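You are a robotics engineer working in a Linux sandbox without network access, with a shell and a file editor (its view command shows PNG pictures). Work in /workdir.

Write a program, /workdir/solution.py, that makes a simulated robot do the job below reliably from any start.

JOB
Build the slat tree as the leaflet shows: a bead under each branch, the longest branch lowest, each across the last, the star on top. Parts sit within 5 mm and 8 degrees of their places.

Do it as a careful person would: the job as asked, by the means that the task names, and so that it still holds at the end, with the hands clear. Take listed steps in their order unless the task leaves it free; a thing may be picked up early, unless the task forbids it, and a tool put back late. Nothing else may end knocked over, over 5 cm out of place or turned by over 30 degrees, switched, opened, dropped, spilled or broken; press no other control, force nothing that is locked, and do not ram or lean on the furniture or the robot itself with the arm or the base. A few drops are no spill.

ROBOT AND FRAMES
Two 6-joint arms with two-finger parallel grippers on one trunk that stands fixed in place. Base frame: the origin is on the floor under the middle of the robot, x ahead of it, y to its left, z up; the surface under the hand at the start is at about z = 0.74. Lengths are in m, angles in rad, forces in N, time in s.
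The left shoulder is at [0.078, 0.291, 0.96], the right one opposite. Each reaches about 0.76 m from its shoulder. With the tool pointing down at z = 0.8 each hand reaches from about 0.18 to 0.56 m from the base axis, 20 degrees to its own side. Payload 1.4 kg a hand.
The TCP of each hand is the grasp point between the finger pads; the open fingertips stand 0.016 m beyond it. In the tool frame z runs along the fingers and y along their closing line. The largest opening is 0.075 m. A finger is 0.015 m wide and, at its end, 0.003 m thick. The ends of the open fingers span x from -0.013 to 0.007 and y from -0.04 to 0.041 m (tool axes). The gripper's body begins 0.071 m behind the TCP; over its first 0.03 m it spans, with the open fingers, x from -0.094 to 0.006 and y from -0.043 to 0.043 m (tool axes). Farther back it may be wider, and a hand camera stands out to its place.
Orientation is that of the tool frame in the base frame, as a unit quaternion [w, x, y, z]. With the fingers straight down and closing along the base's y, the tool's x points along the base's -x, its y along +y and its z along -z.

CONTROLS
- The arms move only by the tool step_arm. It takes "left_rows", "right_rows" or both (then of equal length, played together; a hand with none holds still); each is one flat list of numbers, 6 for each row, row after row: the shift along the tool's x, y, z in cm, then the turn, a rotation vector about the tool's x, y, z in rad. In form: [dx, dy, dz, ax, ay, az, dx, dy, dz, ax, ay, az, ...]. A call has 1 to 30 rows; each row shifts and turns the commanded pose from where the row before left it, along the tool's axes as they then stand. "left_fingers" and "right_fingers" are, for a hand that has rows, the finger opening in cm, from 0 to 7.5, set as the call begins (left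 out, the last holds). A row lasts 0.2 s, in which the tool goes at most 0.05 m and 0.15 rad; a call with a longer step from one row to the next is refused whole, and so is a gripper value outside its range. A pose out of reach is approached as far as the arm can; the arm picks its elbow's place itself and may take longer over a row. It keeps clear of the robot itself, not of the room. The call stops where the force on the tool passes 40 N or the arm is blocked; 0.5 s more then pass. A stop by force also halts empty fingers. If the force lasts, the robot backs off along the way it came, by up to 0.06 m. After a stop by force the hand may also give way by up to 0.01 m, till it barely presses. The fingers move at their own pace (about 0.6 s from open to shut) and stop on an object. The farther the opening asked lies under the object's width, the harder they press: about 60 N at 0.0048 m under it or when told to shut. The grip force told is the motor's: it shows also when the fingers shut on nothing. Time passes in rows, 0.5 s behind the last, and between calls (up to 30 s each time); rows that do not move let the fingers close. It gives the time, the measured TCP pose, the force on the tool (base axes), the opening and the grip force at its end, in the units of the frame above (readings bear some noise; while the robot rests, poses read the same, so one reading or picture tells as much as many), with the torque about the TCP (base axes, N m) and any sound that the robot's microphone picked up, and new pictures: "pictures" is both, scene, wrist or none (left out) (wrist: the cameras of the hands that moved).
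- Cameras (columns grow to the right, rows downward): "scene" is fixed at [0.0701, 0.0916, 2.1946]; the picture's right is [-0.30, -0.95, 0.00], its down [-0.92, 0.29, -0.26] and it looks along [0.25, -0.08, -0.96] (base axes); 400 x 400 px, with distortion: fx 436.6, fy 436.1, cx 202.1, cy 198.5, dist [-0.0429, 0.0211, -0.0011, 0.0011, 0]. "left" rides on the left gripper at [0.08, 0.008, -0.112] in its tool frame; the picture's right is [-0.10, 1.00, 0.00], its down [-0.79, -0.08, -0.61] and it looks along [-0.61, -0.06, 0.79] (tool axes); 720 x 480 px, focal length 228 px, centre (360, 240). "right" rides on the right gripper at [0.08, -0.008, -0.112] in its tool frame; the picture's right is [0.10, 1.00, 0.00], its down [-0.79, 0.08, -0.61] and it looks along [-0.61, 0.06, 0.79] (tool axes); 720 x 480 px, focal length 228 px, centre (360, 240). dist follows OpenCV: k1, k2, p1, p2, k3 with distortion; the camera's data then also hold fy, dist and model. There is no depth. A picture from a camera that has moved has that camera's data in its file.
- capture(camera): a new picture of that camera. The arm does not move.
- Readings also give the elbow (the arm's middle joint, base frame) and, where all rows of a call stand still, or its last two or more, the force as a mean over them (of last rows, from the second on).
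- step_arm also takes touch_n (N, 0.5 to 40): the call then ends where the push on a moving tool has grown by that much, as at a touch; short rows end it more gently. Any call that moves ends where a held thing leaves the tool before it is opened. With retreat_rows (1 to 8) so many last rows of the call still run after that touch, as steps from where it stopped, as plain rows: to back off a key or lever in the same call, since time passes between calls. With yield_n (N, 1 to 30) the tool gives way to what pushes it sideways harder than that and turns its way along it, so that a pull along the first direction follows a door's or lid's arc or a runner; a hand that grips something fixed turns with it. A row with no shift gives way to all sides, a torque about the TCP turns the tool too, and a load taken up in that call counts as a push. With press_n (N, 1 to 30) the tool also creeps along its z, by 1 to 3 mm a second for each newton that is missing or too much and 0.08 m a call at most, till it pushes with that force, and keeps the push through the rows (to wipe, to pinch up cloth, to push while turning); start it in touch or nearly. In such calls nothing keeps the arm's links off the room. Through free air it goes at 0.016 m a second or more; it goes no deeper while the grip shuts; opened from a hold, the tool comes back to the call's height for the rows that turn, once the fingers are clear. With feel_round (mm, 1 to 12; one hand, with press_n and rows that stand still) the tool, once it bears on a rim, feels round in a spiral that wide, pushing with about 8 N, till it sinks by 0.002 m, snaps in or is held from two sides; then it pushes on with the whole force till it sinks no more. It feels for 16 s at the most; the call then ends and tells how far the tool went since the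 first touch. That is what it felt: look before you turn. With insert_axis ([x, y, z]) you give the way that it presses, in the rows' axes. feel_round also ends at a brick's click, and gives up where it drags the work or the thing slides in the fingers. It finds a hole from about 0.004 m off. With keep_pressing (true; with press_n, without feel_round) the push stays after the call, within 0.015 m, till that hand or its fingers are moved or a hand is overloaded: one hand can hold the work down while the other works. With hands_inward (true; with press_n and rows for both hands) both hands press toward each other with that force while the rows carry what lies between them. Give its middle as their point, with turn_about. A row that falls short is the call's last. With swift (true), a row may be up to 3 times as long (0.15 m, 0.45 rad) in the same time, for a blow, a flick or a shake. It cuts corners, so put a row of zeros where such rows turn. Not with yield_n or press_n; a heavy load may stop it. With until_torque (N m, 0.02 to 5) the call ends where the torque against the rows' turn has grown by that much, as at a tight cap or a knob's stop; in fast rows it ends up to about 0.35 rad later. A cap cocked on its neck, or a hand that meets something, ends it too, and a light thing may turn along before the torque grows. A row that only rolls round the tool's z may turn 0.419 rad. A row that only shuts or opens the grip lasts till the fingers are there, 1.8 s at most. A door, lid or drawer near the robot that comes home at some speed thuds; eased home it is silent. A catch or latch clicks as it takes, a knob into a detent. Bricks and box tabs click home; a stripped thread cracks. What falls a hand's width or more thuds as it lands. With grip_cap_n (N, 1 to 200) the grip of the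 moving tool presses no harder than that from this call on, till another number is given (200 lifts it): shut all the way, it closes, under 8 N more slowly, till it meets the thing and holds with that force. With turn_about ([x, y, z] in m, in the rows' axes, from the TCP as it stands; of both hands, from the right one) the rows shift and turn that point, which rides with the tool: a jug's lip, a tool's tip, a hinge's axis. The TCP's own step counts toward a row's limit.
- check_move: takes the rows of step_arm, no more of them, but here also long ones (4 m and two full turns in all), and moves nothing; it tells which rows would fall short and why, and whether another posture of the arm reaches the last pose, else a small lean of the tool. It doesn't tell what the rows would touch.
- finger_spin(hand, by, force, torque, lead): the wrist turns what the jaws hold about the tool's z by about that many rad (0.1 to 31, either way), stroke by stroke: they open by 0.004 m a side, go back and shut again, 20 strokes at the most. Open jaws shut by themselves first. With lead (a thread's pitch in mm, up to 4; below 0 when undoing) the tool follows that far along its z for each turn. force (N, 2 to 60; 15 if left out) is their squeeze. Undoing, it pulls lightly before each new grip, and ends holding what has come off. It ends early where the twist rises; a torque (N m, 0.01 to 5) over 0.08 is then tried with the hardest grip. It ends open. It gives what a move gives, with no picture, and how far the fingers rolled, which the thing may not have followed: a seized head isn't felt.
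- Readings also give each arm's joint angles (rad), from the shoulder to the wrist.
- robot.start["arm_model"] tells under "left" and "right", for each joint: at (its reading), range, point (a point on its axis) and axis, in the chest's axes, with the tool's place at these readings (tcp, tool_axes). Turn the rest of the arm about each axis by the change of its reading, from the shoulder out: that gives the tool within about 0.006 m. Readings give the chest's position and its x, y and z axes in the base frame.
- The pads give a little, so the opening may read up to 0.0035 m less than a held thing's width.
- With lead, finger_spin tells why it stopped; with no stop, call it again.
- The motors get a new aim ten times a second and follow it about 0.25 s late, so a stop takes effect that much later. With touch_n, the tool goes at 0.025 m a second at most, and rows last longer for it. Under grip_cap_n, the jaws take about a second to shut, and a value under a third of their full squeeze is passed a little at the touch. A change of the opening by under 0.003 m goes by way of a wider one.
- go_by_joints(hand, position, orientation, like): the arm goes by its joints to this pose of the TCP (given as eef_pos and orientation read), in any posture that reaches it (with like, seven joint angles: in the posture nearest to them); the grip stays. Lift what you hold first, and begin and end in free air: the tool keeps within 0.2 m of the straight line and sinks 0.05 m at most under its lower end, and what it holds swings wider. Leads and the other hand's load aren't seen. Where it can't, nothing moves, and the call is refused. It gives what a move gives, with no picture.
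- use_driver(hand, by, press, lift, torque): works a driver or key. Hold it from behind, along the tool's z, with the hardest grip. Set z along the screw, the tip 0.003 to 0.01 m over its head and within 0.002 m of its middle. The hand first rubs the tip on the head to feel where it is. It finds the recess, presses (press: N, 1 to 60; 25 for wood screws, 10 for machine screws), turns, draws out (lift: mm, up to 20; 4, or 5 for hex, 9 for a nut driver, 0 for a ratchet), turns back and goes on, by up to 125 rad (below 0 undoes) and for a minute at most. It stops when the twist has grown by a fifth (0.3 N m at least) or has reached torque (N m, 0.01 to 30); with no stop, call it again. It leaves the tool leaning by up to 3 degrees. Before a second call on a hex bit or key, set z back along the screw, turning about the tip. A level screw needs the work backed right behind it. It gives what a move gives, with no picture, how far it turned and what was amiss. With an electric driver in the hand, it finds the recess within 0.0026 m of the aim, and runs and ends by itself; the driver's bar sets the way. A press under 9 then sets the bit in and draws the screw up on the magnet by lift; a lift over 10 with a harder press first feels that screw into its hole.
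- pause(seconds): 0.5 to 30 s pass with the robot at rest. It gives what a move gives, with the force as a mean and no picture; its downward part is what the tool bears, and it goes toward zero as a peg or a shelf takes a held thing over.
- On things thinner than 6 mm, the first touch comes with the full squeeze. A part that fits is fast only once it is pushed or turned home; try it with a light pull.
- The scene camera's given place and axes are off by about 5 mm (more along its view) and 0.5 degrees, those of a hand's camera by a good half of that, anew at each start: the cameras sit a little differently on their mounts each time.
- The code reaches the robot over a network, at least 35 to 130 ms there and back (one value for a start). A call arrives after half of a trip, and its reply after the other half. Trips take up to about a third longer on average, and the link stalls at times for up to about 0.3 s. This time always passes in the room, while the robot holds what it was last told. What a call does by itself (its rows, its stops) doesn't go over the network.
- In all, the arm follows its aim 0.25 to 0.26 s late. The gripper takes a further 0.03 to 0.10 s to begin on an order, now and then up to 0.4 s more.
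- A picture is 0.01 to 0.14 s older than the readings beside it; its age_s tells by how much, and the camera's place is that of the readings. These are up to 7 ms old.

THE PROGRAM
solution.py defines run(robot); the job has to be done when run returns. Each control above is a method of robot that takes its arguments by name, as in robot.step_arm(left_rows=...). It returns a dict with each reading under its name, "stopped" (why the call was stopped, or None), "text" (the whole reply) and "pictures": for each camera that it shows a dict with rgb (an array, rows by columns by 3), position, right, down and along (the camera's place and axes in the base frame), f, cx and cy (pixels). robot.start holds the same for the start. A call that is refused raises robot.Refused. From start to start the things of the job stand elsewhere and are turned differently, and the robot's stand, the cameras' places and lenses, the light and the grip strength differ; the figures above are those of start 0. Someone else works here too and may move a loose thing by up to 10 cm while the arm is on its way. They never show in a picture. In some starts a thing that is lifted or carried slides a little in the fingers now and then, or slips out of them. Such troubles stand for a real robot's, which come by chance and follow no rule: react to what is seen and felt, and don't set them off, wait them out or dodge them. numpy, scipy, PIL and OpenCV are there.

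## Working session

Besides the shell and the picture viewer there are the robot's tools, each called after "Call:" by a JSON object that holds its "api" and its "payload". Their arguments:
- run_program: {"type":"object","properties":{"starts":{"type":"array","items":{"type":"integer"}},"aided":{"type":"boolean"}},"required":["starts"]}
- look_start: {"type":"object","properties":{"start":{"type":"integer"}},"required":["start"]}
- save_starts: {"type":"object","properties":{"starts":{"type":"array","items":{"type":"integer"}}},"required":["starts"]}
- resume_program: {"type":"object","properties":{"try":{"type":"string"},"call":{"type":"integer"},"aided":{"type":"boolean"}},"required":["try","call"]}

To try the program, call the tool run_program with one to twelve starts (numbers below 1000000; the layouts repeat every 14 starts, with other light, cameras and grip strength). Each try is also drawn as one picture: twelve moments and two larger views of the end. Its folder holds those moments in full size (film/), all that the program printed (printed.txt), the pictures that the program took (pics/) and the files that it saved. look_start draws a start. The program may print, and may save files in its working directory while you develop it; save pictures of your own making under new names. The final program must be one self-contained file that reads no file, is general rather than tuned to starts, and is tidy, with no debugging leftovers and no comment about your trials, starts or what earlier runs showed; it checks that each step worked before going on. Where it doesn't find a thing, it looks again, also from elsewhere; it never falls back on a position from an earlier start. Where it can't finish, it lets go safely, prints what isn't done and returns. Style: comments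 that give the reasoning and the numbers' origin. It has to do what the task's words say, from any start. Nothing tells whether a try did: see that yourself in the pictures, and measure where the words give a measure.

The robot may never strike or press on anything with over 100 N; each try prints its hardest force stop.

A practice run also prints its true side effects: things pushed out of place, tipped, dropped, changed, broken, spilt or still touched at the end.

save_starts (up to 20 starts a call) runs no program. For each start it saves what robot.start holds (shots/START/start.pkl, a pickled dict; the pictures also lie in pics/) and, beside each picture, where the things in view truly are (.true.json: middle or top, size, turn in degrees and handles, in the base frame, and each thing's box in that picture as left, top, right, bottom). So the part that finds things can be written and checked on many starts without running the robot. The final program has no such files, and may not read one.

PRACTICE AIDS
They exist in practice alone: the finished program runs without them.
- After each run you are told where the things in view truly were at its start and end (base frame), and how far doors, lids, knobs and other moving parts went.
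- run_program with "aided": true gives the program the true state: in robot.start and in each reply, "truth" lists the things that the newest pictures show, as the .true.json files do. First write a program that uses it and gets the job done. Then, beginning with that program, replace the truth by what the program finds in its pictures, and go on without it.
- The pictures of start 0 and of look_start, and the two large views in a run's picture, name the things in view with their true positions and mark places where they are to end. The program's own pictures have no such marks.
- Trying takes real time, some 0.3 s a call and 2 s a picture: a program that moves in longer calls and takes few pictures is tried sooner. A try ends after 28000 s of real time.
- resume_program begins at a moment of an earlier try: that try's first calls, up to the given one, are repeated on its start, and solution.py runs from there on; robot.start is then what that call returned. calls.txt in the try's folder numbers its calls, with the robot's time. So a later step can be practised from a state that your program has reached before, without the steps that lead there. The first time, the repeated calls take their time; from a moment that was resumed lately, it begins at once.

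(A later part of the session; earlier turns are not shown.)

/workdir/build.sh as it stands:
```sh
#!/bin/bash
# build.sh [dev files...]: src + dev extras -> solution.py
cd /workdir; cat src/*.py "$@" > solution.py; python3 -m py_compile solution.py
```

```bash
cd /workdir && cat src/h_build.py
```

```text
# ---------------------------------------------------------------- building

ENTRY = 0.012  # three times the trunk's taper: by then a part is on, or plainly held up
MAX_STEPS, MAX_MISHAPS = 120, 20
# Where to look for a thing that is missing: beside the robot's shelf first, which the survey sees worst.
LOOKOUTS = [(x, side * y) for x in (0.17, 0.45, 0.68) for y in (0.52, 0.3, 0.08) for side in (-1, 1)]


class Builder(Rig):
    def __init__(self, robot):
        super().__init__(robot)
        self.tree = []  # the stand and what is mounted on it, from below

    def seat(self):
        """Where the next part of the leaflet goes."""
        shape, stand = KIT[len(self.tree)], self.tree[0]
        if shape is TRUNK:
            return Seat(stand, shape, (STAND_HEIGHT + TRUNK_LENGTH) / 2 - STAND_DEPTH, STAND_DEPTH, [0])
        trunk, stack = self.tree[1], self.tree[2:]
        foot = STAND_DEPTH - TRUNK_LENGTH / 2 + sum(part.shape.height for part in stack)
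        turns = [yaw_of(part.guess) for part in stack if part.shape is not BEAD]
        if shape is BEAD:
            turns = [0]
        elif shape is STAR:  # the leaflet shows it in line with the longest branch
            turns = turns[:1]
        else:
            turns = [turns[-1] + math.pi / 2] if turns else [0, math.pi / 2]
        return Seat(trunk, shape, foot + shape.height / 2, TRUNK_LENGTH / 2 - foot, turns)

    # Looking

    def inspect(self, arm, points, distance, slope, *left_out):
        """A view of these points from a good place, or None where this arm has none."""
        hiders = [piece for thing in self.scene.things if thing not in left_out for piece in thing.pieces()]
        for tool in islice(self.viewpoints(arm, points, hiders, self.room(arm, alone=True), distance, slope), 0, 4, 3):
            with suppress(Mishap):
                self.make_way(arm, [tool])
                self.travel(arm, tool, OPEN)
                return self.look(arm)[0]
        return None

    def nearest_arms(self, xy):
        return sorted((arm for arm in self.arms if not arm.held), key=lambda arm: norm(arm.foot[:2] - xy))

    def search(self, places=()):
        """Look for the missing parts: from both sides at the likely places, then all over the table."""
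        looks = [(arm, xy) for xy in places for arm in self.nearest_arms(xy)]
        for arm, xy in looks + [(self.nearest_arms(xy)[0], xy) for xy in LOOKOUTS]:
            if self.scene.missing():
                view = self.inspect(arm, circle(0.02, TABLE_Z + 0.02, 6) + [*xy, 0], 0.28, 55 * DEG, *self.scene.parts)
                if view:
                    self.scene.notice(view, self.tree)
                    SHOW('search', [view], [], [])

    def lose(self, part, xy):
        self.scene.parts.remove(part)
        self.scene.lost_at.append(xy)

    def see_loose(self, arm, part):
        """Measure a part anew, right before the hand goes down to it."""
        view = self.look(arm)[0]
        marks = match([view], [part], self.scene.things, [part.loosen(0.003, 0.05, 0.0005)], (8, 4, 2, 2))
        SHOW('before', [view], [part], marks)
        self.scene.lay(part)
        if not borne_out(marks, part):
            self.lose(part, part.xy)
            raise Mishap(f"the {part.shape.name} is no longer where it was")

    def see_held(self, arm):
        """Measure how a part sits in the fingers. If it has slid far, other first guesses are tried."""
        view, part = self.look(arm)[0], arm.held
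        results, before = [], part.local
        for x, z, turn in sorted(product((0, -0.007, 0.007), (0, -0.007, 0.007), (0, -0.3, 0.3)), key=np.count_nonzero):
            part.expect(pose(rot_y(turn), PAD + [x, 0, z]) @ pose(p=-PAD) @ before).loosen(0.004, 0.1, 0.003, 0.1)
            marks = match([view], [part], [], [part], (10, 6, 3, 2, 2))
            results.append((agreement(marks, part)[0] - 0.05 * np.count_nonzero([x, z, turn]), part.local))
            if results[-1][0] > 0.6:
                break
        score, local = max(results, key=lambda result: result[0])
        part.expect(local if score > 0.45 else before)
        SHOW('held', [view], [part], marks)
        LOG('in hand', len(results), (local[:3, 3] - before[:3, 3]) * 1e3, rotvec(local[:3, :3] @ before[:3, :3].T) / DEG)
        return score > 0.45

    def fit_tree(self, views, part):
        """Measure the tree, which wobbles and slides a little at each touch, and a part at it, as the first view sees them."""
        stand, *mounted = self.tree
        free = views[1:] + [self.scene.lay(stand).loosen(0.004, 0.02, 0.0007, 0.003), *mounted, part]
        marks = match(views, self.tree + [part], self.scene.things, free, (8, 4, 2, 2))
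        SHOW('tree', views, self.tree[:2] + [part], marks)
        return marks

    def adopt(self, arm, part, seat, local):
        """Count a part to the tree if it is seen on its seat, be it from where the hands are or from nearer."""
        part.parent = seat.base
        # Trunk and holes have about 0.6 mm of play, which allows some 2 degrees.
        place = pose(rot_z(yaw_of(local)), local[:3, 3])
        spread = [0.02, 0.02, 0.02, 0.002, 0.002, 0.001] if part.shape is TRUNK else [0.015, 0.015, 0.03, 0.0004, 0.0004, 0.0007]
        for other in (None, arm, self.other(arm)):
            part.expect(place, spread)
            views = ([self.inspect(other, apply(part.T, part.shape.corners), 0.25, 20 * DEG, *self.tree, part)]
                     if other else self.look(arm, self.other(arm)))
            if views[0] and borne_out(self.fit_tree(views, part), part) and norm(part.local[:3, 3] - place[:3, 3]) < 0.005:
                self.tree.append(part)
                return True
        return False

    # Handling

    def reach(self, part, grip, opening):
        """Bring the fingers down to a part, after a last look at it."""
        arm = grip.arm
        self.make_way(arm, grip.approach(part.T))
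        self.travel(arm, grip.approach(part.T)[0], opening)
        self.see_loose(arm, part)
        _, over, tool = grip.approach(part.T)
        self.glide(arm, over, tool)
        return tool

    def leave(self, grip, T):
        self.glide(grip.arm, *grip.approach(T)[1::-1])

    def take(self, plan):
        _, part, grip, _ = plan
        arm, opening = grip.arm, grip.opening(part.T, self.room(None, part, alone=True))
        self.settle(arm, self.reach(part, grip, opening))
        self.grip(arm, SHUT)
        LOG('width', arm.now.opening, grip.width)
        T = part.T
        if not -0.006 < arm.now.opening - grip.width < 0.003:  # the pads give by up to 3.5 mm
            self.grip(arm, opening)
            self.leave(grip, T)
            self.lose(part, part.xy)
            raise Mishap(f"the fingers missed the {part.shape.name}")
        part.attach(Estimate().expect(arm.tool))
        arm.held, arm.width = part, grip.width
        self.leave(grip, T)

    def put(self, plan):
        _, part, grip, goal = plan
        arm, opening = grip.arm, grip.opening(goal, self.room(None, alone=True))
        self.make_way(arm, grip.approach(goal))
        self.travel(arm, grip.approach(goal)[0])
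        self.see_held(arm)
        grip.local = part.local
        self.glide(arm, *grip.approach(goal)[1:])
        self.grip(arm, opening)
        arm.held = part.parent = None
        self.scene.lay(part.expect(arm.tool @ grip.local))
        self.leave(grip, part.T)

    def push(self, plan):
        """Drag or swing a part with the shut fingertips; where it has got to is looked for afterward."""
        _, part, tip, goal = plan
        arm, way = tip.arm, goal[:3, 3] - part.T[:3, 3]
        self.make_way(arm, [tip.tool(part.T), tip.tool(goal)])
        self.travel(arm, raised(tip.tool(part.T), ARRIVAL), SHUT)
        self.see_loose(arm, part)
        tool = tip.tool(part.T)
        self.lose(part, goal[:2, 3])
        self.glide(arm, raised(tool, 0.01))
        self.settle(arm, raised(tool, 0.01))
        self.glide(arm, tool, pace=0.1)
        LOG('tip down', (arm.tool - tool)[:3, 3] * 1e3, arm.now.force)
        self.glide(arm, shifted(tool, way), pace=0.12)
        LOG('pulled', (arm.tool - shifted(tool, way))[:3, 3] * 1e3, arm.now.force, 'goal', goal[:3, 3] * 1e3, yaw_of(goal) / DEG)
        self.glide(arm, raised(arm.tool, ARRIVAL))

    def watch(self, plan, seat, drop):
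        """Post the other hand's camera where it sees part and trunk meet, across the carrying hand's view."""
        _, part, grip, local = plan
        arm, watcher = grip.arm, self.other(grip.arm)
        way = [grip.tool(seat.pose(local, above)) for above in (seat.slide + HOVER, seat.slide + ARRIVAL, (seat.slide + drop) / 2, drop)]
        swept = [piece for tool in way + [backed(way[-1], RETREAT)] for piece in arm.pieces(arm.motors_for(tool)[0])]
        mouth = seat.pose(local, seat.slide - part.shape.height / 2)[:3, 3]
        points = mouth + np.outer(np.linspace(0, 0.06, 7) if part.shape is TRUNK else np.linspace(-0.008, 0.006, 7), UP)
        hiders = hand_pieces(way[0], grip.width) + [piece for f in self.scene.fixtures for piece in f.pieces()]
        room = Room([t for t in self.scene.things if t is not part], swept + arm.pieces())
        for tool in self.viewpoints(watcher, points, hiders, room, 0.22, 25 * DEG):
            if abs(tool[:3, 1] @ way[0][:3, 1]) < 0.8:
                return self.travel(watcher, tool, OPEN)
        LOG('NO WATCH')
        return self.rest(watcher)

    def measure(self, plan, seat, above):
        """How far the held part's lower end is off its way, so far above the seat: shift, and turn in rad."""
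        _, part, grip, local = plan
        for again in (False, True):
            if again and not self.see_held(grip.arm):
                raise Mishap(f"the {part.shape.name} can't be seen in the fingers")
            marks = self.fit_tree(self.look(grip.arm, self.other(grip.arm)), part.loosen(0.003, 0.05, 0.003, 0.06))
            if agreement(marks, part)[0] > 0.5:
                break
        if above > seat.slide and agreement(marks, seat.base)[0] < 0.3:
            raise Mishap(f"the {seat.base.shape.name} is no longer where it was")
        grip.local, goal = part.local, seat.pose(local, above)
        low = -np.sign(goal[2, 2]) * part.shape.height / 2 * UP
        shift, turn = apply(part.T, low) - apply(goal, low), rotvec(part.T[:3, :3] @ goal[:3, :3].T)
        LOG('off', above - seat.slide, shift * 1e3, turn / DEG, grip.arm.now.force)
        return shift, norm(turn[:2] if part.shape is BEAD else turn)

    def enter(self, plan, seat):
        """Line the part up by both cameras and feed its first bit; tells whether it went on."""
        _, part, grip, local = plan
        # The taper takes up 2.8 mm. Friction leaves a random 1 to 2 mm of each correction, so
        # the demand is eased from one correction to the next.
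        for within in np.linspace(0.0012, 0.0024, 7):
            self.glide(grip.arm, grip.tool(seat.pose(local, seat.slide + HOVER)))
            shift, turn = self.measure(plan, seat, seat.slide + HOVER)
            if norm(shift[:2]) < within and turn < 2 * DEG:
                break
            self.correct(grip.arm, shift)
        self.glide(grip.arm, grip.tool(seat.pose(local, seat.slide - ENTRY)), pace=0.08)
        shift, turn = self.measure(plan, seat, seat.slide - ENTRY)
        return norm(shift[:2]) < 0.006 and shift[2] < ENTRY - 0.005 and turn < 8 * DEG

    def mount(self, plan, seat):
        _, part, grip, local = plan
        arm, drop = grip.arm, seat.recall(seat.drop, grip, local)
        self.watch(plan, seat, drop)
        self.travel(arm, grip.tool(seat.pose(local, seat.slide + ARRIVAL)))
        self.measure(plan, seat, seat.slide + ARRIVAL)
        entered = False
        try:
            entered = self.enter(plan, seat)
            if entered:
                # Trunk and star are pressed home with some 5 N; the others are set down.
                self.glide(arm, grip.tool(seat.pose(local, drop - 0.004 * (part.shape in (TRUNK, STAR)))), pace=0.2)
                LOG('down', drop, (arm.tool - grip.tool(seat.pose(local, drop)))[:3, 3] * 1e3, arm.now.force)
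        except Mishap as mishap:
            print(f"{part.shape.name}: {mishap}")
        if arm.holds() and not entered:
            self.glide(arm, raised(arm.tool, HOVER + 0.003), grip.tool(seat.pose(local, seat.slide + ARRIVAL)), pace=0.1)
            raise Mishap(f"the {part.shape.name} did not go on")
        self.grip(arm, grip.width + RELEASE)
        arm.held = None
        self.glide(arm, backed(arm.tool, RETREAT))
        if not self.adopt(arm, part, seat, local):
            self.lose(part, seat.base.xy)
            raise Mishap(f"the {part.shape.name} is not on its seat")

    # The job

    def step(self):
        """Do the next thing that the leaflet's next part needs."""
        if self.scene.lost_at:
            places, self.scene.lost_at = self.scene.lost_at, []
            self.search(places)
        seat = self.seat()
        for arm in self.arms:
            if arm.held:
                return self.deliver(arm, seat)
        parts = sorted((p for p in self.scene.all(seat.shape) if p not in self.tree), key=lambda p: norm(p.xy - seat.base.xy))
        if not parts:
            self.scene.lost_at.append(seat.base.xy)
            raise Mishap(f"no {seat.shape.name} is to be seen")
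        plan = cheapest(plan_mount(self, p, p.T, seat) for p in parts) or first(plan_shift(self, p, p.T, seat) for p in parts)
        if plan:
            LOG('take', plan.part.shape.name, plan.grip.arm.name, lean_of(plan.grip.tool(plan.part.T)) / DEG, plan.cost)
            return self.take(plan)
        plan = first(planner(self, p) for planner in (plan_drag, plan_turn) for p in parts)
        if not plan:
            self.lose(parts[0], parts[0].xy)
            raise Mishap(f"no hand gets at the {seat.shape.name}")
        LOG('push', plan.part.shape.name, plan.grip.arm.name)
        return self.push(plan)

    def deliver(self, arm, seat):
        """Mount what a hand holds, or put it down for a better grip."""
        part = arm.held
        self.see_held(arm)
        if not arm.holds():
            arm.held = None
            self.lose(part, arm.tool[:2, 3])
            raise Mishap(f"the {part.shape.name} has slipped out")
        grip = Grip(arm, part.shape, part.local, arm.width)
        plan = plan_mount(self, part, part.T, seat, grip)
        if plan:
            LOG('mount', part.shape.name, plan.cost)
            return self.mount(plan, seat)
        plan = plan_shift(self, part, part.T, seat, grip) or plan_shift(self, part, part.T, None, grip)
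        if not plan:
            raise Mishap(f"there is no place to put the {part.shape.name} down")
        LOG('put', part.shape.name, plan.cost)
        return self.put(plan)

    def build(self):
        self.survey()
        self.search()
        self.tree, mishaps = self.scene.all(STAND), 0
        for _ in range(MAX_STEPS):
            if 0 < len(self.tree) < len(KIT) and mishaps < MAX_MISHAPS:
                try:
                    self.step()
                except (Mishap, self.robot.Refused) as mishap:
                    print(f"Trying again: {mishap}")
                    LOG('MISHAP', mishap)
                    mishaps += 1

    def finish(self):
        """Put down what is still held and take both hands clear."""
        for arm in sorted(self.arms, key=lambda arm: not arm.held):
            try:
                if arm.holds():
                    part = arm.held
                    plan = plan_shift(self, part, part.T, None, Grip(arm, part.shape, part.local, arm.width))
                    if plan:
                        self.put(plan)
                self.rest(arm)
            except (Mishap, self.robot.Refused) as mishap:
                print(f"The {arm.name} arm stays where it is: {mishap}")


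def run(robot):
    builder = Builder(robot)
    try:
        builder.build()
    except (Mishap, robot.Refused) as mishap:
        print(f"Giving up: {mishap}")
    builder.finish()
    left = [shape.name for shape in KIT[len(builder.tree):]]
    print("Not mounted: " + ", ".join(left) if left else "The tree is built.")
```

```bash
cd /workdir/dev && cat fake.py par.sh dbg.py rec.py ed.py s2.py
```

```text
"""Planning dry run: perfect robot, no pictures."""
from lib import *
class Fake:
    class Refused(Exception):pass
    def __init__(s,st):
        s.start=st;s.arms={n:Arm(n,st) for n in('left','right')};s.w={n:.075 for n in s.arms};s.n=0;s.rows=0;s.hold=None
    def reply(s):
        r={'stopped':None}
        for n,a in s.arms.items():
            x,y,z,w=Rotation.from_matrix(a.aim[:3,:3]).as_quat();T=a.frames(a.solve(a.aim)[0]-FRICTION_LAG*s.rig.arms[n=='right'].heading)[-1];x,y,z,w=Rotation.from_matrix(T[:3,:3]).as_quat()
            r.update({n+'_orientation':[w,x,y,z],n+'_eef_pos':T[:3,3],n+'_gripper_width':s.w[n],n+'_contact_force':[0,0,0]})
        return r
    def step_arm(s,**k):
        s.n+=1
        for n,a in s.arms.items():
            R=np.reshape(k.get(n+'_rows',[]),(-1,6));assert len(R)<=30;s.rows+=len(R)
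            for row in R:
                assert norm(row[:3])<=5 and norm(row[3:])<=.15,row;a.aim=a.aim@pose(rot(row[3:]),row[:3]/100)
            if n+'_fingers' in k:s.w[n]=k[n+'_fingers']/100 or s.hold
        return s.reply()
    def go_by_joints(s,**k):s.arms[k['hand']].aim=s.rig.arms[k['hand']=='right'].aim;return s.reply()
    def capture(s,**k):s.n+=1;return s.reply()
class Dry(Builder):
    def survey(s):
        c=pickle.load(open(f'/workdir/dev/cal{s.layout}.pkl','rb'))
        for a,x in zip(s.arms,c['x']):a.x=x;a.update()
        S=s.scene;S.parts=[Part(KIT[k],T) for k,T in c['parts']];S.trays=c['trays'];S.fixtures+=[Part(TRAY,T) for T in S.trays]+[Part(BOARD,T) for T in c['boards']]+[Part(CHEST,c['chest'])];S.area=c['area']
    def look(s,*arms):
        V=[Estimate().expect(arm.tool) for arm in arms];s.robot.n+=1
        for arm,v in zip(arms,V):
            v.arm=arm
            if arm.held:arm.held.parent=v
        return V
    def take(s,plan):
        s.robot.hold=plan.grip.width;return super().take(plan)
    def push(s,plan):
        p=plan.part;T=p.T;s.robot.hold=0.;super().push(plan);s.scene.parts.append(p)
        tip=apply(plan.grip.tool(T),PAD)
        if norm(tip[:2]-T[:2,3])<.02:p.expect(plan.goal)
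        else:
            h=T[:3,0]*p.shape.length/2;h*=np.sign(h@(tip-T[:3,3]));pv=T[:3,3]-.5*h;p.expect(pose(rot_z(.55*np.sign(np.cross(h,(plan.goal-T)[:3,3])[2])),pv)@pose(p=-pv)@T)
        s.inspect(s.nearest_arms(p.xy)[0],circle(0.02, TABLE_Z + 0.02, 6) + [*p.xy, 0], 0.28, 55 * DEG, *s.scene.parts) or print('NOVIEW')
match=lambda *a:[]
agreement=lambda *a:(1,100)
SHOW=lambda *a:0
def LOG(*a):
    if a[0] in('put','push','MISHAP','NO WATCH'):print(*a[:2],end='; ',flush=True)
import lib;lib.borne_out=lambda *a:True;lib.match,lib.agreement,lib.SHOW,lib.LOG=match,agreement,SHOW,LOG
if __name__=='__main__':
  for s in map(int,sys.argv[1:]):
    R=Fake(load(sdir(s))[0][2]);B=Dry(R);R.rig=B;B.layout=s;t=time.time();print(s,end=': ')
    lib.MAX_MISHAPS=3;B.search=lambda *a:0;B.build();B.finish();print('TREE',len(B.tree),end=' ')
    print('calls',R.n,'rows',R.rows,f'{time.time()-t:.0f}s')
cd /workdir/dev; (python3 $1 0 1 2 3 4 5 6 > o1.txt 2>&1 & python3 $1 7 8 9 10 11 12 13 > o2.txt 2>&1; wait); cat o1.txt o2.txt | grep -v '^ *[~^]*$' | cut -c1-420

# ---- dev only: logging
MAX_MISHAPS=6
import time as _t
np.set_printoptions(precision=2,suppress=True,linewidth=190)
_LF=open('log.txt','w');_N=[0];_T0=_t.process_time()
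def LOG(*a):
    a=[round(float(x),4) if isinstance(x,(float,np.floating)) else x for x in a]
    print(f'[{len(REC.log)-1} {_t.process_time()-_T0:.0f}s]',*a,file=_LF,flush=True)
_KN={'tree bead':'bead','tree branch':'branch','log slice stand':'stand','square tree trunk':'trunk','tree top star':'star'}
def SHOW(tag,views,parts,marks):
    out=[]
    for p in parts:
        a,n=agreement(marks,p);s=f'{p.shape.kind} {a:.2f}/{n}'
        c=[q for q in REC.last.get('truth',[]) if _KN.get(q['name'])==p.shape.kind]
        if c:
            q=min(c,key=lambda q:norm(q['centre']-p.T[:3,3]));s+=f" d{((p.T[:3,3]-q['centre'])*1e3).round(1)} tilt {math.acos(min(1,abs(p.T[2,2])))/DEG:.1f}/{q['tilt']} yaw {yaw_of(p.T)/DEG:.1f}/{q['yaw']:.0f} z{q['centre'][2]}"
        out.append(s)
    LOG(tag,' | '.join(out));ims=[]
    for v in views[:2]:
        m=v.maps;g=m[...,0];im=np.dstack([g*np.exp(-m[...,2]),g,g*np.exp(m[...,1])]).clip(0,255).astype(np.uint8)
        if not parts:ims.append(im[::-1,::-1]);continue
        o=np.int32(np.clip(v.project(parts[-1].T[:3,3])-[130,170],0,[460,220]));im=cv2.resize(im[o[1]:o[1]+260,o[0]:o[0]+260],None,fx=2,fy=2,interpolation=cv2.INTER_CUBIC)
        for p in parts:
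            for so,T in p.pieces():
                P=apply(T,so.corners)
                if v.ahead(P)[:,2].min()>.01: cv2.polylines(im,[np.int32(((hull_of(v.project(P))-o+.5)*2-.5)*8)],True,(255,0,255),1,cv2.LINE_AA,3)
        for k in marks:
            if k.view is v:
                for u in k.pixels: cv2.circle(im,tuple(int(x) for x in (u-o+.5)*2),0,(255,255,0),-1)
        ims.append(im[::-1,::-1])
    cv2.imwrite(f'show_{len(REC.log)-1:04d}_{tag}.jpg',np.hstack(ims),[1,85])

# ---- dev only: record replies
import pickle as _pk, time as _tm
class _Rec:
    def __init__(s,robot):
        s.r=robot;s.start=robot.start;s.Refused=robot.Refused;s.log=[('start',{},s.slim(robot.start))];s.last=robot.start
    def slim(s,r):
        r=dict(r);r['pictures']={k:{a:b for a,b in p.items() if a!='rgb'} for k,p in (r.get('pictures') or {}).items()};return r
    def __getattr__(s,n):
        def f(**k):
            try: r=getattr(s.r,n)(**k)
            except s.Refused as e:
                s.log.append((n,k,str(e)));raise
            s.log.append((n,k,s.slim(r)));s.last=r;return r
        return f
_run=run
def run(robot):
    global REC
    REC=_Rec(robot)
    try:_run(REC)
    finally:_pk.dump(REC.log,open('log.pkl','wb'))
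def sub(f,*pairs):
    import glob
    f=f if '/' in f else glob.glob(f'/workdir/src/{f}_*.py')[0];s=open(f).read()
    for a,b in zip(pairs[::2],pairs[1::2]):
        if isinstance(a,tuple):
            i=s.index(a[0]);j=s.index(a[1],i) if a[1] else len(s);s=s[:i]+b+s[j:]
        else:
            assert a in s,a
            s=s.replace(a,b)
    open(f,'w').write(s)
import re,glob,sys,numpy as np
np.set_printoptions(precision=2,suppress=True,linewidth=190)
for d in sorted(glob.glob(f'../runs/{sys.argv[1]}_*')):
    S=[];G=[];prev=''
    for l in open(d+'/log.txt'):
        m=re.search(r'\] off (\S+) \[(.*?)\]',l)
        if m:
            if m[1]=='0.02':S.append([])
            if float(m[1])>0:S[-1].append(np.array(m[2].split(),float))
        m=re.search(r'\] settle \[(.*?)\]',l)
        if m:
            if 'settle' not in prev:G.append([])
            G[-1].append(np.array(m[1].split(),float))
        prev=l
    if len(S)<2:continue
    r=lambda X:np.sqrt(np.mean(np.square(X),0))
    P=np.array([np.r_[s[0][:2],s[1][:2]] for s in S if len(s)>1]);Q=np.array([np.r_[a[:2],b[:2]] for s in S for a,b in zip(s[1:],s[2:])]).reshape(-1,4)
    print(d[8:],len(S),'tries',np.mean([len(s)-1 for s in S]).round(1),'arr',r([s[0] for s in S]),'1st',r([s[1] for s in S if len(s)>1]),'last',r([s[-1] for s in S]),'reg',((P[:,:2]*P[:,2:]).sum()/(P[:,:2]**2).sum()).round(2),((Q[:,:2]*Q[:,2:]).sum()/(Q[:,:2]**2).sum()).round(2),'| settle',np.mean([len(g) for g in G]).round(1),r([g[0] for g in G]),r([g[-1] for g in G]))
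```

```bash
cd /workdir && ./build.sh dev/dbg.py dev/rec.py && cat dev/lib.py && cd dev && time bash par.sh fake.py
```

```text
import os;os.environ['OMP_NUM_THREADS']='1'
import glob,pickle,json,sys,time
LOG=print
for f in sorted(glob.glob('/workdir/src/*.py')): exec(compile(open(f).read(),f,'exec'))
cv2.setNumThreads(1)
np.set_printoptions(precision=3,suppress=True,linewidth=190)
def load(d):
    L=pickle.load(open(d+'/log.pkl','rb'));files={c:iter(sorted(glob.glob(f'{d}/pics/*_{c}.png'),key=lambda f:int(f.split('/')[-1].split('_')[0]))) for c in('left','right','scene')}
    for n,k,r in L:
        if isinstance(r,dict):
            for c,p in r['pictures'].items(): p['file']=next(files[c],None)
    return L
def pic(p): return dict(p,rgb=cv2.imread(p['file'])[...,::-1].copy())
def sdir(s): return glob.glob(f'/workdir/runs/00[56]_start{s}')[0]
def truth(L):
    out={}
    for n,k,r in L:
        for t in r.get('truth',[]): out[(t['name'],tuple(t['centre']))]=t
    return list(out.values())
def survey_views(s):
    L=load(sdir(s));st=L[0][2];arms=[Arm(n,st) for n in('left','right')]
    yield arms,truth(L)
    for n,k,r in L:
        for a in arms:
            for row in np.reshape(k.get(a.name+'_rows',[]),(-1,6)): a.aim=a.aim@pose(rot(row[3:]),row[:3]/100)
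            a.now=Posture(a,r)
            if k:a.now.lag=a.solve(a.aim)[0]-a.now.q
        for a,o in zip(arms,arms[::-1]): yield View(a,pic(r['pictures'][a.name]),o)
def draw(view,parts,marks=(),sc=2,rgb=None):
    m=view.maps;g=m[...,0];im=np.dstack([g*np.exp(-m[...,2]),g,g*np.exp(m[...,1])]).clip(0,255).astype(np.uint8)
    im=cv2.resize(im,None,fx=sc,fy=sc,interpolation=cv2.INTER_CUBIC)
    for p in parts:
        for so,T in (p.pieces() if hasattr(p,'pieces') else [p]):
            P=apply(T,so.corners)
            if view.ahead(P)[:,2].min()>.01: cv2.polylines(im,[np.int32(((hull_of(view.project(P))+.5)*sc-.5)*8)],True,(255,0,255),1,cv2.LINE_AA,3)
    for k in marks:
        if k.view is view:
            for u in k.pixels: cv2.circle(im,tuple(np.int32((u+.5)*sc)),1,(255,255,0),-1)
    return im[::-1,::-1].copy()
def calibrated(s):
    G=survey_views(s);arms,tr=next(G);c=pickle.load(open(f'/workdir/dev/cal{s}.pkl','rb'))
    for a,x in zip(arms,c['x']):a.x=x;a.update()
    V=list(G)
    for v,x in zip(V,c['vx']):v.x=x;v.update()
    S=Scene();S.parts=[Part(KIT[k],T) for k,T in c['parts']];S.trays=c['trays'];S.boards=c['boards']
    return arms,V,S,tr
0: put bead; put 70 mm branch; put 48 mm branch; TREE 17 calls 386 rows 2755 33s
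1: put bead; push 158 mm branch; put 158 mm branch; put 114 mm branch; push 92 mm branch; put 92 mm branch; put 70 mm branch; put star; TREE 17 calls 458 rows 3463 59s
2: put bead; Trying again: no hand gets at the 136 mm branch
MISHAP no hand gets at the 136 mm branch; Trying again: no 136 mm branch is to be seen
MISHAP no 136 mm branch is to be seen; Trying again: no 136 mm branch is to be seen
MISHAP no 136 mm branch is to be seen; TREE 7 calls 146 rows 1130 23s
3: put bead; put 70 mm branch; push 48 mm branch; TREE 17 calls 385 rows 2656 34s
4: put bead; push 180 mm branch; put 158 mm branch; put 114 mm branch; TREE 17 calls 401 rows 2843 38s
5: put trunk; put bead; push 158 mm branch; push 114 mm branch; push bead; TREE 17 calls 389 rows 2672 33s
6: put bead; push 158 mm branch; put 136 mm branch; put 48 mm branch; TREE 17 calls 392 rows 2704 30s
7: put bead; put bead; push 48 mm branch; TREE 17 calls 369 rows 2475 33s
8: put bead; push 180 mm branch; push 158 mm branch; put 158 mm branch; put 114 mm branch; push 92 mm branch; put 92 mm branch; put 70 mm branch; TREE 17 calls 451 rows 3206 76s
9: put bead; put 114 mm branch; put bead; put star; TREE 17 calls 400 rows 2860 38s
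10: put trunk; put bead; put 48 mm branch; TREE 17 calls 377 rows 2605 36s
11: put bead; put 180 mm branch; put 92 mm branch; NO WATCH; put 70 mm branch; put bead; push 48 mm branch; push 48 mm branch; push 48 mm branch; TREE 17 calls 455 rows 3532 53s
12: put bead; push 158 mm branch; put 158 mm branch; put 114 mm branch; put 70 mm branch; TREE 17 calls 412 rows 2811 32s
13: put bead; put 114 mm branch; put 70 mm branch; push 48 mm branch; TREE 17 calls 386 rows 2658 31s
real	4m59.322s
user	8m52.266s
sys	0m0.333s
```

Call:
{"api": "run_program", "payload": {"starts": [15,19,25,18,22,20], "aided": true}}

```text
start 15: the program ran to its end; ended at 1450 s after 695 calls; force stops 0; side effects: none; picture: runs/017_start15/film.png
truly, at the start (base frame, m): log slice stand middle [0.4, 0.018, 0.758], turned -128.0 degrees; square tree trunk middle [0.463, -0.141, 0.749], turned -90.0 degrees; tree bead middle [0.274, -0.287, 0.748], turned -49.0 degrees; tree branch middle [0.433, 0.183, 0.746], turned -179.0 degrees; tree bead middle [0.329, -0.307, 0.752], turned -122.0 degrees; tree branch middle [0.708, 0.383, 0.746], turned -63.0 degrees; tree bead middle [0.545, -0.319, 0.752], turned -92.0 degrees; tree branch middle [0.333, 0.335, 0.75], turned -90.0 degrees; tree bead middle [0.264, -0.034, 0.748], turned -53.0 degrees; tree branch middle [0.542, 0.351, 0.75], turned -80.0 degrees; tree bead middle [0.559, -0.194, 0.752], turned -110.0 degrees; tree branch middle [0.598, 0.17, 0.746], turned 71.0 degrees; tree bead middle [0.383, -0.187, 0.752], turned 39.0 degrees; tree branch middle [0.456, 0.31, 0.75], turned 123.0 degrees; tree bead middle [0.408, -0.267, 0.752], turned 58.0 degrees; tree branch middle [0.558, 0.057, 0.746], turned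 -56.0 degrees
truly, at the end (base frame, m): log slice stand middle [0.396, 0.024, 0.758], turned -119.0 degrees; tree bead middle [0.394, 0.022, 0.951], turned -13.0 degrees; tree branch middle [0.395, 0.024, 0.798], turned 151.0 degrees; tree bead middle [0.394, 0.023, 0.923], turned 126.0 degrees; tree branch middle [0.395, 0.024, 0.826], turned 62.0 degrees; tree bead middle [0.395, 0.023, 0.839], turned -25.0 degrees; tree branch middle [0.395, 0.023, 0.853], turned 150.0 degrees; tree bead middle [0.396, 0.025, 0.784], turned -113.0 degrees; tree branch middle [0.395, 0.023, 0.881], turned 60.0 degrees; tree branch middle [0.395, 0.023, 0.909], turned -29.0 degrees; tree bead middle [0.395, 0.023, 0.895], turned 96.0 degrees; tree branch middle [0.394, 0.022, 0.937], turned -119.0 degrees; tree bead middle [0.395, 0.023, 0.867], turned 19.0 degrees; tree branch middle [0.394, 0.022, 0.965], turned -28.0 degrees; tree top star middle [0.395, 0.022, 1.002], turned -28.0 degrees; tree branch tray middle [0.445, 0.385, 0.747], turned -90.0 degrees
Trying again: the bead did not go on
Trying again: the bead can't be seen in the fingers
Trying again: the bead has slipped out
The tree is built.

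start 19: the program ran to its end; ended at 421 s after 178 calls; force stops 0; side effects: none; picture: runs/017_start19/film.png
truly, at the start (base frame, m): log slice stand middle [0.41, 0.001, 0.758], turned -7.0 degrees; square tree trunk middle [0.494, -0.148, 0.749], turned -90.0 degrees; tree bead middle [0.685, 0.133, 0.748], turned -42.0 degrees; tree branch middle [0.488, 0.354, 0.75], turned -93.0 degrees; tree bead middle [0.686, -0.335, 0.748], turned 131.0 degrees; tree branch middle [0.748, 0.389, 0.746], turned -67.0 degrees; tree bead middle [0.418, -0.319, 0.752], turned 104.0 degrees; tree branch middle [0.395, 0.366, 0.75], turned -146.0 degrees; tree bead middle [0.69, -0.009, 0.748], turned -66.0 degrees; tree branch middle [0.608, 0.361, 0.75], turned -78.0 degrees; tree bead middle [0.627, -0.24, 0.752], turned 131.0 degrees; tree branch middle [0.619, 0.07, 0.746], turned -173.0 degrees; tree bead middle [0.559, -0.29, 0.752], turned -29.0 degrees; tree branch middle [0.424, 0.56, 0.746], turned 126.0 degrees; tree bead middle [0.606, 0.004, 0.748], turned 51.0 degrees; tree branch middle [0.338, 0.155, 0.746], turned 66.0 degrees
truly, at the end (base frame, m): log slice stand middle [0.41, 0.001, 0.758], turned -7.0 degrees; square tree trunk middle [0.411, 0.001, 0.867], turned 83.0 degrees; tree bead middle [0.685, 0.133, 0.748], turned -42.0 degrees; tree branch middle [0.41, 0.001, 0.798], turned 173.0 degrees; tree bead middle [0.686, -0.335, 0.748], turned 131.0 degrees; tree branch middle [0.766, 0.397, 0.746], turned -83.0 degrees; tree bead middle [0.418, -0.319, 0.752], turned 104.0 degrees; tree branch middle [0.395, 0.366, 0.75], turned -146.0 degrees; tree bead middle [0.69, -0.009, 0.748], turned -66.0 degrees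; tree branch middle [0.608, 0.361, 0.75], turned -78.0 degrees; tree bead middle [0.627, -0.24, 0.752], turned 131.0 degrees; tree branch middle [0.619, 0.07, 0.746], turned -173.0 degrees; tree bead middle [0.411, 0.001, 0.812], turned -8.0 degrees; tree bead middle [0.41, 0.001, 0.784], turned 62.0 degrees; tree branch middle [0.338, 0.155, 0.746], turned 66.0 degrees; tree top star middle [0.496, -0.425, 0.771], turned 115.0 degrees
Trying again: the bead is no longer where it was
Trying again: the 158 mm branch is no longer where it was
Trying again: no hand gets at the 158 mm branch
Trying again: no hand gets at the 158 mm branch
Trying again: no hand gets at the 158 mm branch
Trying again: no hand gets at the 158 mm branch
Not mounted: 158 mm branch, bead, 136 mm branch, bead, 114 mm branch, bead, 92 mm branch, bead, 70 mm branch, bead, 48 mm branch, star

start 25: the program ran to its end; ended at 1304 s after 591 calls; force stops 1, the hardest at 40 N; side effects: none; picture: runs/017_start25/film.png
truly, at the start (base frame, m): log slice stand middle [0.386, -0.182, 0.758], turned 63.0 degrees; square tree trunk middle [0.395, -0.35, 0.749], turned -90.0 degrees; tree bead middle [0.264, -0.44, 0.752], turned 178.0 degrees; tree branch middle [0.296, -0.031, 0.746], turned -16.0 degrees; tree bead middle [0.324, -0.623, 0.748], turned -32.0 degrees; tree branch middle [0.507, 0.225, 0.75], turned -90.0 degrees; tree bead middle [0.554, -0.267, 0.748], turned 92.0 degrees; tree branch middle [0.283, 0.135, 0.75], turned -90.0 degrees; tree bead middle [0.245, -0.181, 0.748], turned -63.0 degrees; tree branch middle [0.617, 0.208, 0.746], turned -41.0 degrees; tree bead middle [0.218, -0.472, 0.748], turned 120.0 degrees; tree branch middle [0.532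, -0.106, 0.746], turned 7.0 degrees; tree bead middle [0.253, -0.253, 0.748], turned 135.0 degrees; tree branch middle [0.335, 0.25, 0.75], turned 18.0 degrees; tree bead middle [0.512, -0.54, 0.752], turned -163.0 degrees; tree branch middle [0.212, 0.255, 0.746], turned 104.0 degrees
truly, at the end (base frame, m): log slice stand middle [0.387, -0.18, 0.758], turned 63.0 degrees; tree bead middle [0.388, -0.177, 0.951], turned -111.0 degrees; tree branch middle [0.387, -0.179, 0.798], turned 63.0 degrees; tree bead middle [0.388, -0.178, 0.867], turned 152.0 degrees; tree branch middle [0.387, -0.179, 0.826], turned -27.0 degrees; tree bead middle [0.387, -0.179, 0.812], turned 157.0 degrees; tree branch middle [0.387, -0.178, 0.853], turned -117.0 degrees; tree branch middle [0.387, -0.178, 0.881], turned -27.0 degrees; tree bead middle [0.387, -0.177, 0.923], turned 131.0 degrees; tree branch middle [0.387, -0.178, 0.909], turned 63.0 degrees; tree bead middle [0.388, -0.178, 0.895], turned 34.0 degrees; tree branch middle [0.387, -0.177, 0.937], turned 153.0 degrees; tree bead middle [0.387, -0.178, 0.839], turned -59.0 degrees; tree branch middle [0.387, -0.177, 0.965], turned 63.0 degrees; tree top star middle [0.387, -0.177, 1.002], turned 62.0 degrees; tree bead tray middle [0.393, -0.445, 0.747], turned -90.0 degrees
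Trying again: stopped in row 1 (right hand): the force on the tool passed its limit at 40 N (the readings are from after the stop); the commanded pose is now the measured one
The tree is built.

start 18: the program ran to its end; ended at 1127 s after 557 calls; force stops 0; side effects: none; picture: runs/017_start18/film.png
truly, at the start (base frame, m): log slice stand middle [0.44, -0.012, 0.758], turned 144.0 degrees; square tree trunk middle [0.408, -0.308, 0.749], turned -90.0 degrees; tree bead middle [0.476, -0.142, 0.748], turned -21.0 degrees; tree branch middle [0.653, 0.283, 0.746], turned 100.0 degrees; tree bead middle [0.252, -0.593, 0.748], turned -157.0 degrees; tree branch middle [0.507, 0.275, 0.75], turned -90.0 degrees; tree bead middle [0.286, -0.153, 0.748], turned -156.0 degrees; tree branch middle [0.291, 0.254, 0.75], turned -84.0 degrees; tree bead middle [0.568, -0.042, 0.748], turned 45.0 degrees; tree branch middle [0.412, 0.296, 0.75], turned -73.0 degrees; tree bead middle [0.225, -0.236, 0.748], turned -56.0 degrees; tree branch middle [0.451, 0.163, 0.75], turned -90.0 degrees; tree bead middle [0.454, -0.392, 0.752], turned 0.0 degrees; tree branch middle [0.385, 0.166, 0.75], turned 76.0 degrees; tree bead middle [0.285, -0.048, 0.748], turned -168.0 degrees; tree branch middle [0.357, 0.43, 0.746], turned -51.0 degrees
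truly, at the end (base frame, m): log slice stand middle [0.446, -0.008, 0.758], turned 145.0 degrees; tree bead middle [0.446, -0.008, 0.784], turned -58.0 degrees; tree branch middle [0.446, -0.008, 0.798], turned 144.0 degrees; tree bead middle [0.444, -0.009, 0.923], turned -105.0 degrees; tree branch middle [0.446, -0.008, 0.826], turned 54.0 degrees; tree bead middle [0.445, -0.008, 0.895], turned -94.0 degrees; tree branch middle [0.445, -0.008, 0.853], turned -36.0 degrees; tree branch middle [0.445, -0.008, 0.881], turned 54.0 degrees; tree bead middle [0.443, -0.009, 0.951], turned 10.0 degrees; tree branch middle [0.445, -0.009, 0.909], turned -36.0 degrees; tree bead middle [0.446, -0.008, 0.839], turned -26.0 degrees; tree branch middle [0.444, -0.009, 0.937], turned 54.0 degrees; tree bead middle [0.445, -0.008, 0.867], turned -117.0 degrees; tree branch middle [0.444, -0.009, 0.965], turned -36.0 degrees; tree top star middle [0.444, -0.009, 1.002], turned 144.0 degrees; tree bead tray middle [0.407, -0.403, 0.747], turned -90.0 degrees
Trying again: the fingers missed the bead
Trying again: the bead is no longer where it was
The tree is built.

start 22: the program ran to its end; ended at 1297 s after 627 calls; force stops 0; side effects: tree tray l on the floor; picture: runs/017_start22/film.png
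truly, at the start (base frame, m): log slice stand middle [0.461, -0.004, 0.758], turned -13.0 degrees; square tree trunk middle [0.495, -0.15, 0.749], turned -90.0 degrees; tree bead middle [0.346, -0.02, 0.748], turned 2.0 degrees; tree branch middle [0.669, 0.055, 0.746], turned 85.0 degrees; tree bead middle [0.502, -0.41, 0.748], turned -98.0 degrees; tree branch middle [0.607, 0.425, 0.75], turned -90.0 degrees; tree bead middle [0.35, -0.433, 0.748], turned 77.0 degrees; tree branch middle [0.345, 0.137, 0.746], turned -99.0 degrees; tree bead middle [0.738, -0.226, 0.748], turned 68.0 degrees; tree branch middle [0.581, 0.608, 0.746], turned -12.0 degrees; tree bead middle [0.482, -0.197, 0.752], turned 57.0 degrees; tree branch middle [0.601, 0.201, 0.746], turned -106.0 degrees; tree bead middle [0.313, -0.17, 0.748], turned 52.0 degrees; tree branch middle [0.318, 0.445, 0.746], turned -74.0 degrees; tree bead middle [0.599, -0.041, 0.748], turned -106.0 degrees; tree branch middle [0.498, 0.195, 0.746], turned 72.0 degrees
truly, at the end (base frame, m): log slice stand middle [0.46, -0.006, 0.758], turned -10.0 degrees; tree bead middle [0.46, -0.006, 0.784], turned 26.0 degrees; tree branch middle [0.46, -0.006, 0.798], turned 172.0 degrees; tree bead middle [0.46, -0.006, 0.812], turned -49.0 degrees; tree branch middle [0.46, -0.007, 0.826], turned -100.0 degrees; tree bead middle [0.46, -0.007, 0.867], turned 60.0 degrees; tree branch middle [0.46, -0.007, 0.853], turned 169.0 degrees; tree bead middle [0.459, -0.007, 0.951], turned 131.0 degrees; tree branch middle [0.46, -0.007, 0.881], turned 79.0 degrees; tree bead middle [0.46, -0.006, 0.839], turned 119.0 degrees; tree branch middle [0.46, -0.007, 0.909], turned 170.0 degrees; tree bead middle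 [0.46, -0.007, 0.923], turned 103.0 degrees; tree branch middle [0.46, -0.007, 0.937], turned 80.0 degrees; tree bead middle [0.46, -0.007, 0.895], turned -146.0 degrees; tree branch middle [0.46, -0.007, 0.965], turned 171.0 degrees; tree top star middle [0.459, -0.007, 1.002], turned -10.0 degrees
Trying again: the bead did not go on
Trying again: an arm fell short of its way
Trying again: the 70 mm branch is no longer where it was
Trying again: a pose is out of the right arm's reach
The tree is built.

start 20: the program ran to its end; ended at 564 s after 263 calls; force stops 0; side effects: none; picture: runs/017_start20/film.png
truly, at the start (base frame, m): log slice stand middle [0.483, -0.013, 0.758], turned -167.0 degrees; square tree trunk middle [0.388, -0.218, 0.749], turned -92.0 degrees; tree bead middle [0.345, -0.345, 0.752], turned -179.0 degrees; tree branch middle [0.391, 0.351, 0.75], turned -86.0 degrees; tree bead middle [0.27, -0.378, 0.752], turned -85.0 degrees; tree branch middle [0.694, 0.408, 0.746], turned -122.0 degrees; tree bead middle [0.413, -0.339, 0.752], turned -28.0 degrees; tree branch middle [0.282, 0.294, 0.75], turned -86.0 degrees; tree bead middle [0.313, -0.111, 0.748], turned -44.0 degrees; tree branch middle [0.335, 0.304, 0.75], turned -80.0 degrees; tree bead middle [0.269, 0.041, 0.748], turned -18.0 degrees; tree branch middle [0.334, 0.101, 0.746], turned -79.0 degrees; tree bead middle [0.601, -0.24, 0.748], turned -33.0 degrees; tree branch middle [0.459, 0.266, 0.75], turned 59.0 degrees; tree bead middle [0.502, -0.435, 0.752], turned 26.0 degrees; tree branch middle [0.25, 0.114, 0.746], turned 7.0 degrees
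truly, at the end (base frame, m): log slice stand middle [0.474, 0.022, 0.758], turned -162.0 degrees; square tree trunk middle [0.474, 0.021, 0.867], turned -72.0 degrees; tree bead middle [0.448, -0.348, 0.752], turned -103.0 degrees; tree branch middle [0.474, 0.021, 0.798], turned 108.0 degrees; tree bead middle [0.423, -0.363, 0.752], turned -56.0 degrees; tree branch middle [0.474, 0.021, 0.826], turned -162.0 degrees; tree bead middle [0.376, -0.213, 0.752], turned 6.0 degrees; tree branch middle [0.282, 0.294, 0.75], turned -86.0 degrees; tree bead middle [0.474, 0.022, 0.784], turned 104.0 degrees; tree branch middle [0.335, 0.304, 0.75], turned -80.0 degrees; tree bead middle [0.269, 0.041, 0.748], turned -18.0 degrees; tree branch middle [0.334, 0.101, 0.746], turned -79.0 degrees; tree bead middle [0.474, 0.02, 0.812], turned 18.0 degrees; tree branch middle [0.459, 0.266, 0.75], turned 59.0 degrees; tree bead middle [0.48, 0.431, 0.752], turned 40.0 degrees; tree branch middle [0.25, 0.114, 0.746], turned 7.0 degrees
Trying again: the trunk is no longer where it was
Trying again: the trunk is no longer where it was
Trying again: the trunk is no longer where it was
Trying again: the trunk is no longer where it was
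Trying again: the trunk is no longer where it was
Trying again: the trunk is no longer where it was
Not mounted: bead, 136 mm branch, bead, 114 mm branch, bead, 92 mm branch, bead, 70 mm branch, bead, 48 mm branch, star
```

View /workdir/runs/017_start22/film.png

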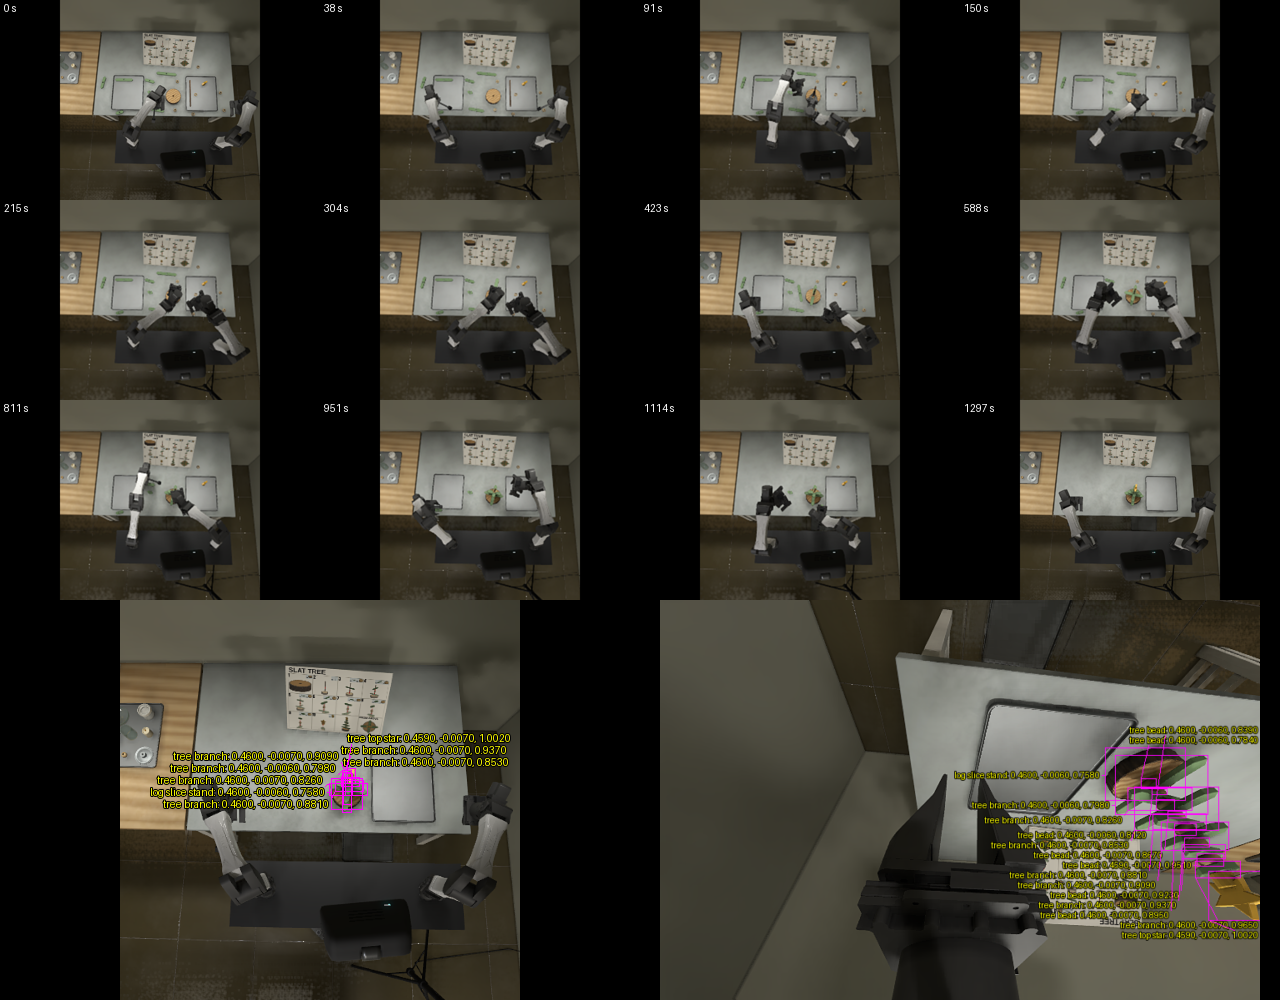

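```bash
cd /workdir/runs/017_start22 && grep -n "HEARD\|MISHAP\|push\|pulled\|tip down\|GONE\|sighted\| take \| put " log.txt | cut -c1-200
```

```text
1:[24 18s] take trunk right 0.0 1.504
18:[46 32s] take bead left 36.0 1.2409
24:[57 37s] put bead 0.8474
27:[62 39s] take bead left 58.0 0.6824
48:[88 40s] MISHAP the bead did not go on
62:[103 44s] push 180 mm branch left
68:[115 44s] tip down [-0.75  1.3   1.71] [-14.8   2.7   3. ]
69:[116 44s] pulled [0.84 0.99 0.77] [ 9.9 -1.9 -3.2] goal [598.    39.93 746.27] 85.0884
70:[120 45s] sighted 180 mm branch 0.945 True [650.04  41.05 744.21] 123.9163 [0. 0. 1.]
72:[120 45s] take 180 mm branch left 47.0 0.9422
97:[149 49s] take bead right 47.0 0.6737
112:[170 51s] push 158 mm branch left
115:[175 52s] tip down [1.45 0.96 2.51] [-6.8 -0.4  3.7]
116:[176 52s] pulled [6.69 2.01 5.52] [ 6.4  1.5 -1.9] goal [561.19 424.11 750.29] 90.0026
117:[180 52s] sighted 158 mm branch 0.9169 True [570.37 424.18 750.03] 89.4204 [0. 0. 1.]
119:[180 54s] take 158 mm branch left 47.0 2.1566
126:[188 56s] put 158 mm branch 1.1556
129:[194 57s] take 158 mm branch right 47.0 0.7677
148:[222 61s] take bead right 42.0 0.6106
163:[242 62s] take 136 mm branch right 47.0 0.7952
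179:[263 65s] take bead right 47.0 0.5357
199:[289 69s] take 114 mm branch left 52.0 2.1083
207:[298 70s] put 114 mm branch 1.4437
210:[307 70s] take 114 mm branch right 47.0 0.7633
232:[340 75s] take bead right 47.0 0.5306
256:[369 79s] push 92 mm branch left
260:[375 79s] tip down [1.77 0.01 2.77] [-7.5  1.2  5.1]
261:[376 79s] pulled [7.27 0.48 4.63] [ 6.6 -0.3 -2. ] goal [553.2  198.31 746.31] 73.8872
262:[380 79s] sighted 92 mm branch 0.9294 True [562.21 202.73 745.29] 78.7455 [0. 0. 1.]
264:[380 80s] take 92 mm branch left 15.0 2.4236
272:[389 80s] put 92 mm branch 1.0004
275:[394 80s] take 92 mm branch left 47.0 0.741
293:[418 83s] take bead left 47.0 1.0186
313:[444 91s] push 70 mm branch left
317:[451 92s] tip down [ 0.35  0.26 -1.21] [-1.4  0.1  2.9]
318:[452 92s] pulled [-2.69  1.59 -0.71] [-4.9 -0.6  1.5] goal [343.9  459.74 746.13] 106.4038
319:[456 92s] sighted 70 mm branch 0.8605 True [337.76 457.07 746.46] 90.7393 [0. 0. 1.]
321:[456 92s] take 70 mm branch left -15.0 1.6564
328:[464 94s] put 70 mm branch 1.145
331:[471 94s] MISHAP an arm fell short of its way
332:[472 94s] HEARD thud
335:[472 95s] put 70 mm branch 0.8943
338:[478 96s] take 70 mm branch right 47.0 0.6603
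340:[484 96s] MISHAP the 70 mm branch is no longer where it was
342:[494 97s] sighted 70 mm branch 0.9576 True [315.85 190.55 745.88] 108.0088 [0. 0. 1.]
344:[494 97s] take 70 mm branch right 28.0 1.3914
362:[516 99s] MISHAP a pose is out of the right arm's reach
365:[517 100s] put 70 mm branch 0.9175
368:[525 100s] take 70 mm branch right 47.0 0.7206
390:[551 103s] take bead right 52.0 1.1733
410:[576 105s] take 48 mm branch left 42.0 1.0802
425:[596 108s] take star right 47.0 0.5063
```

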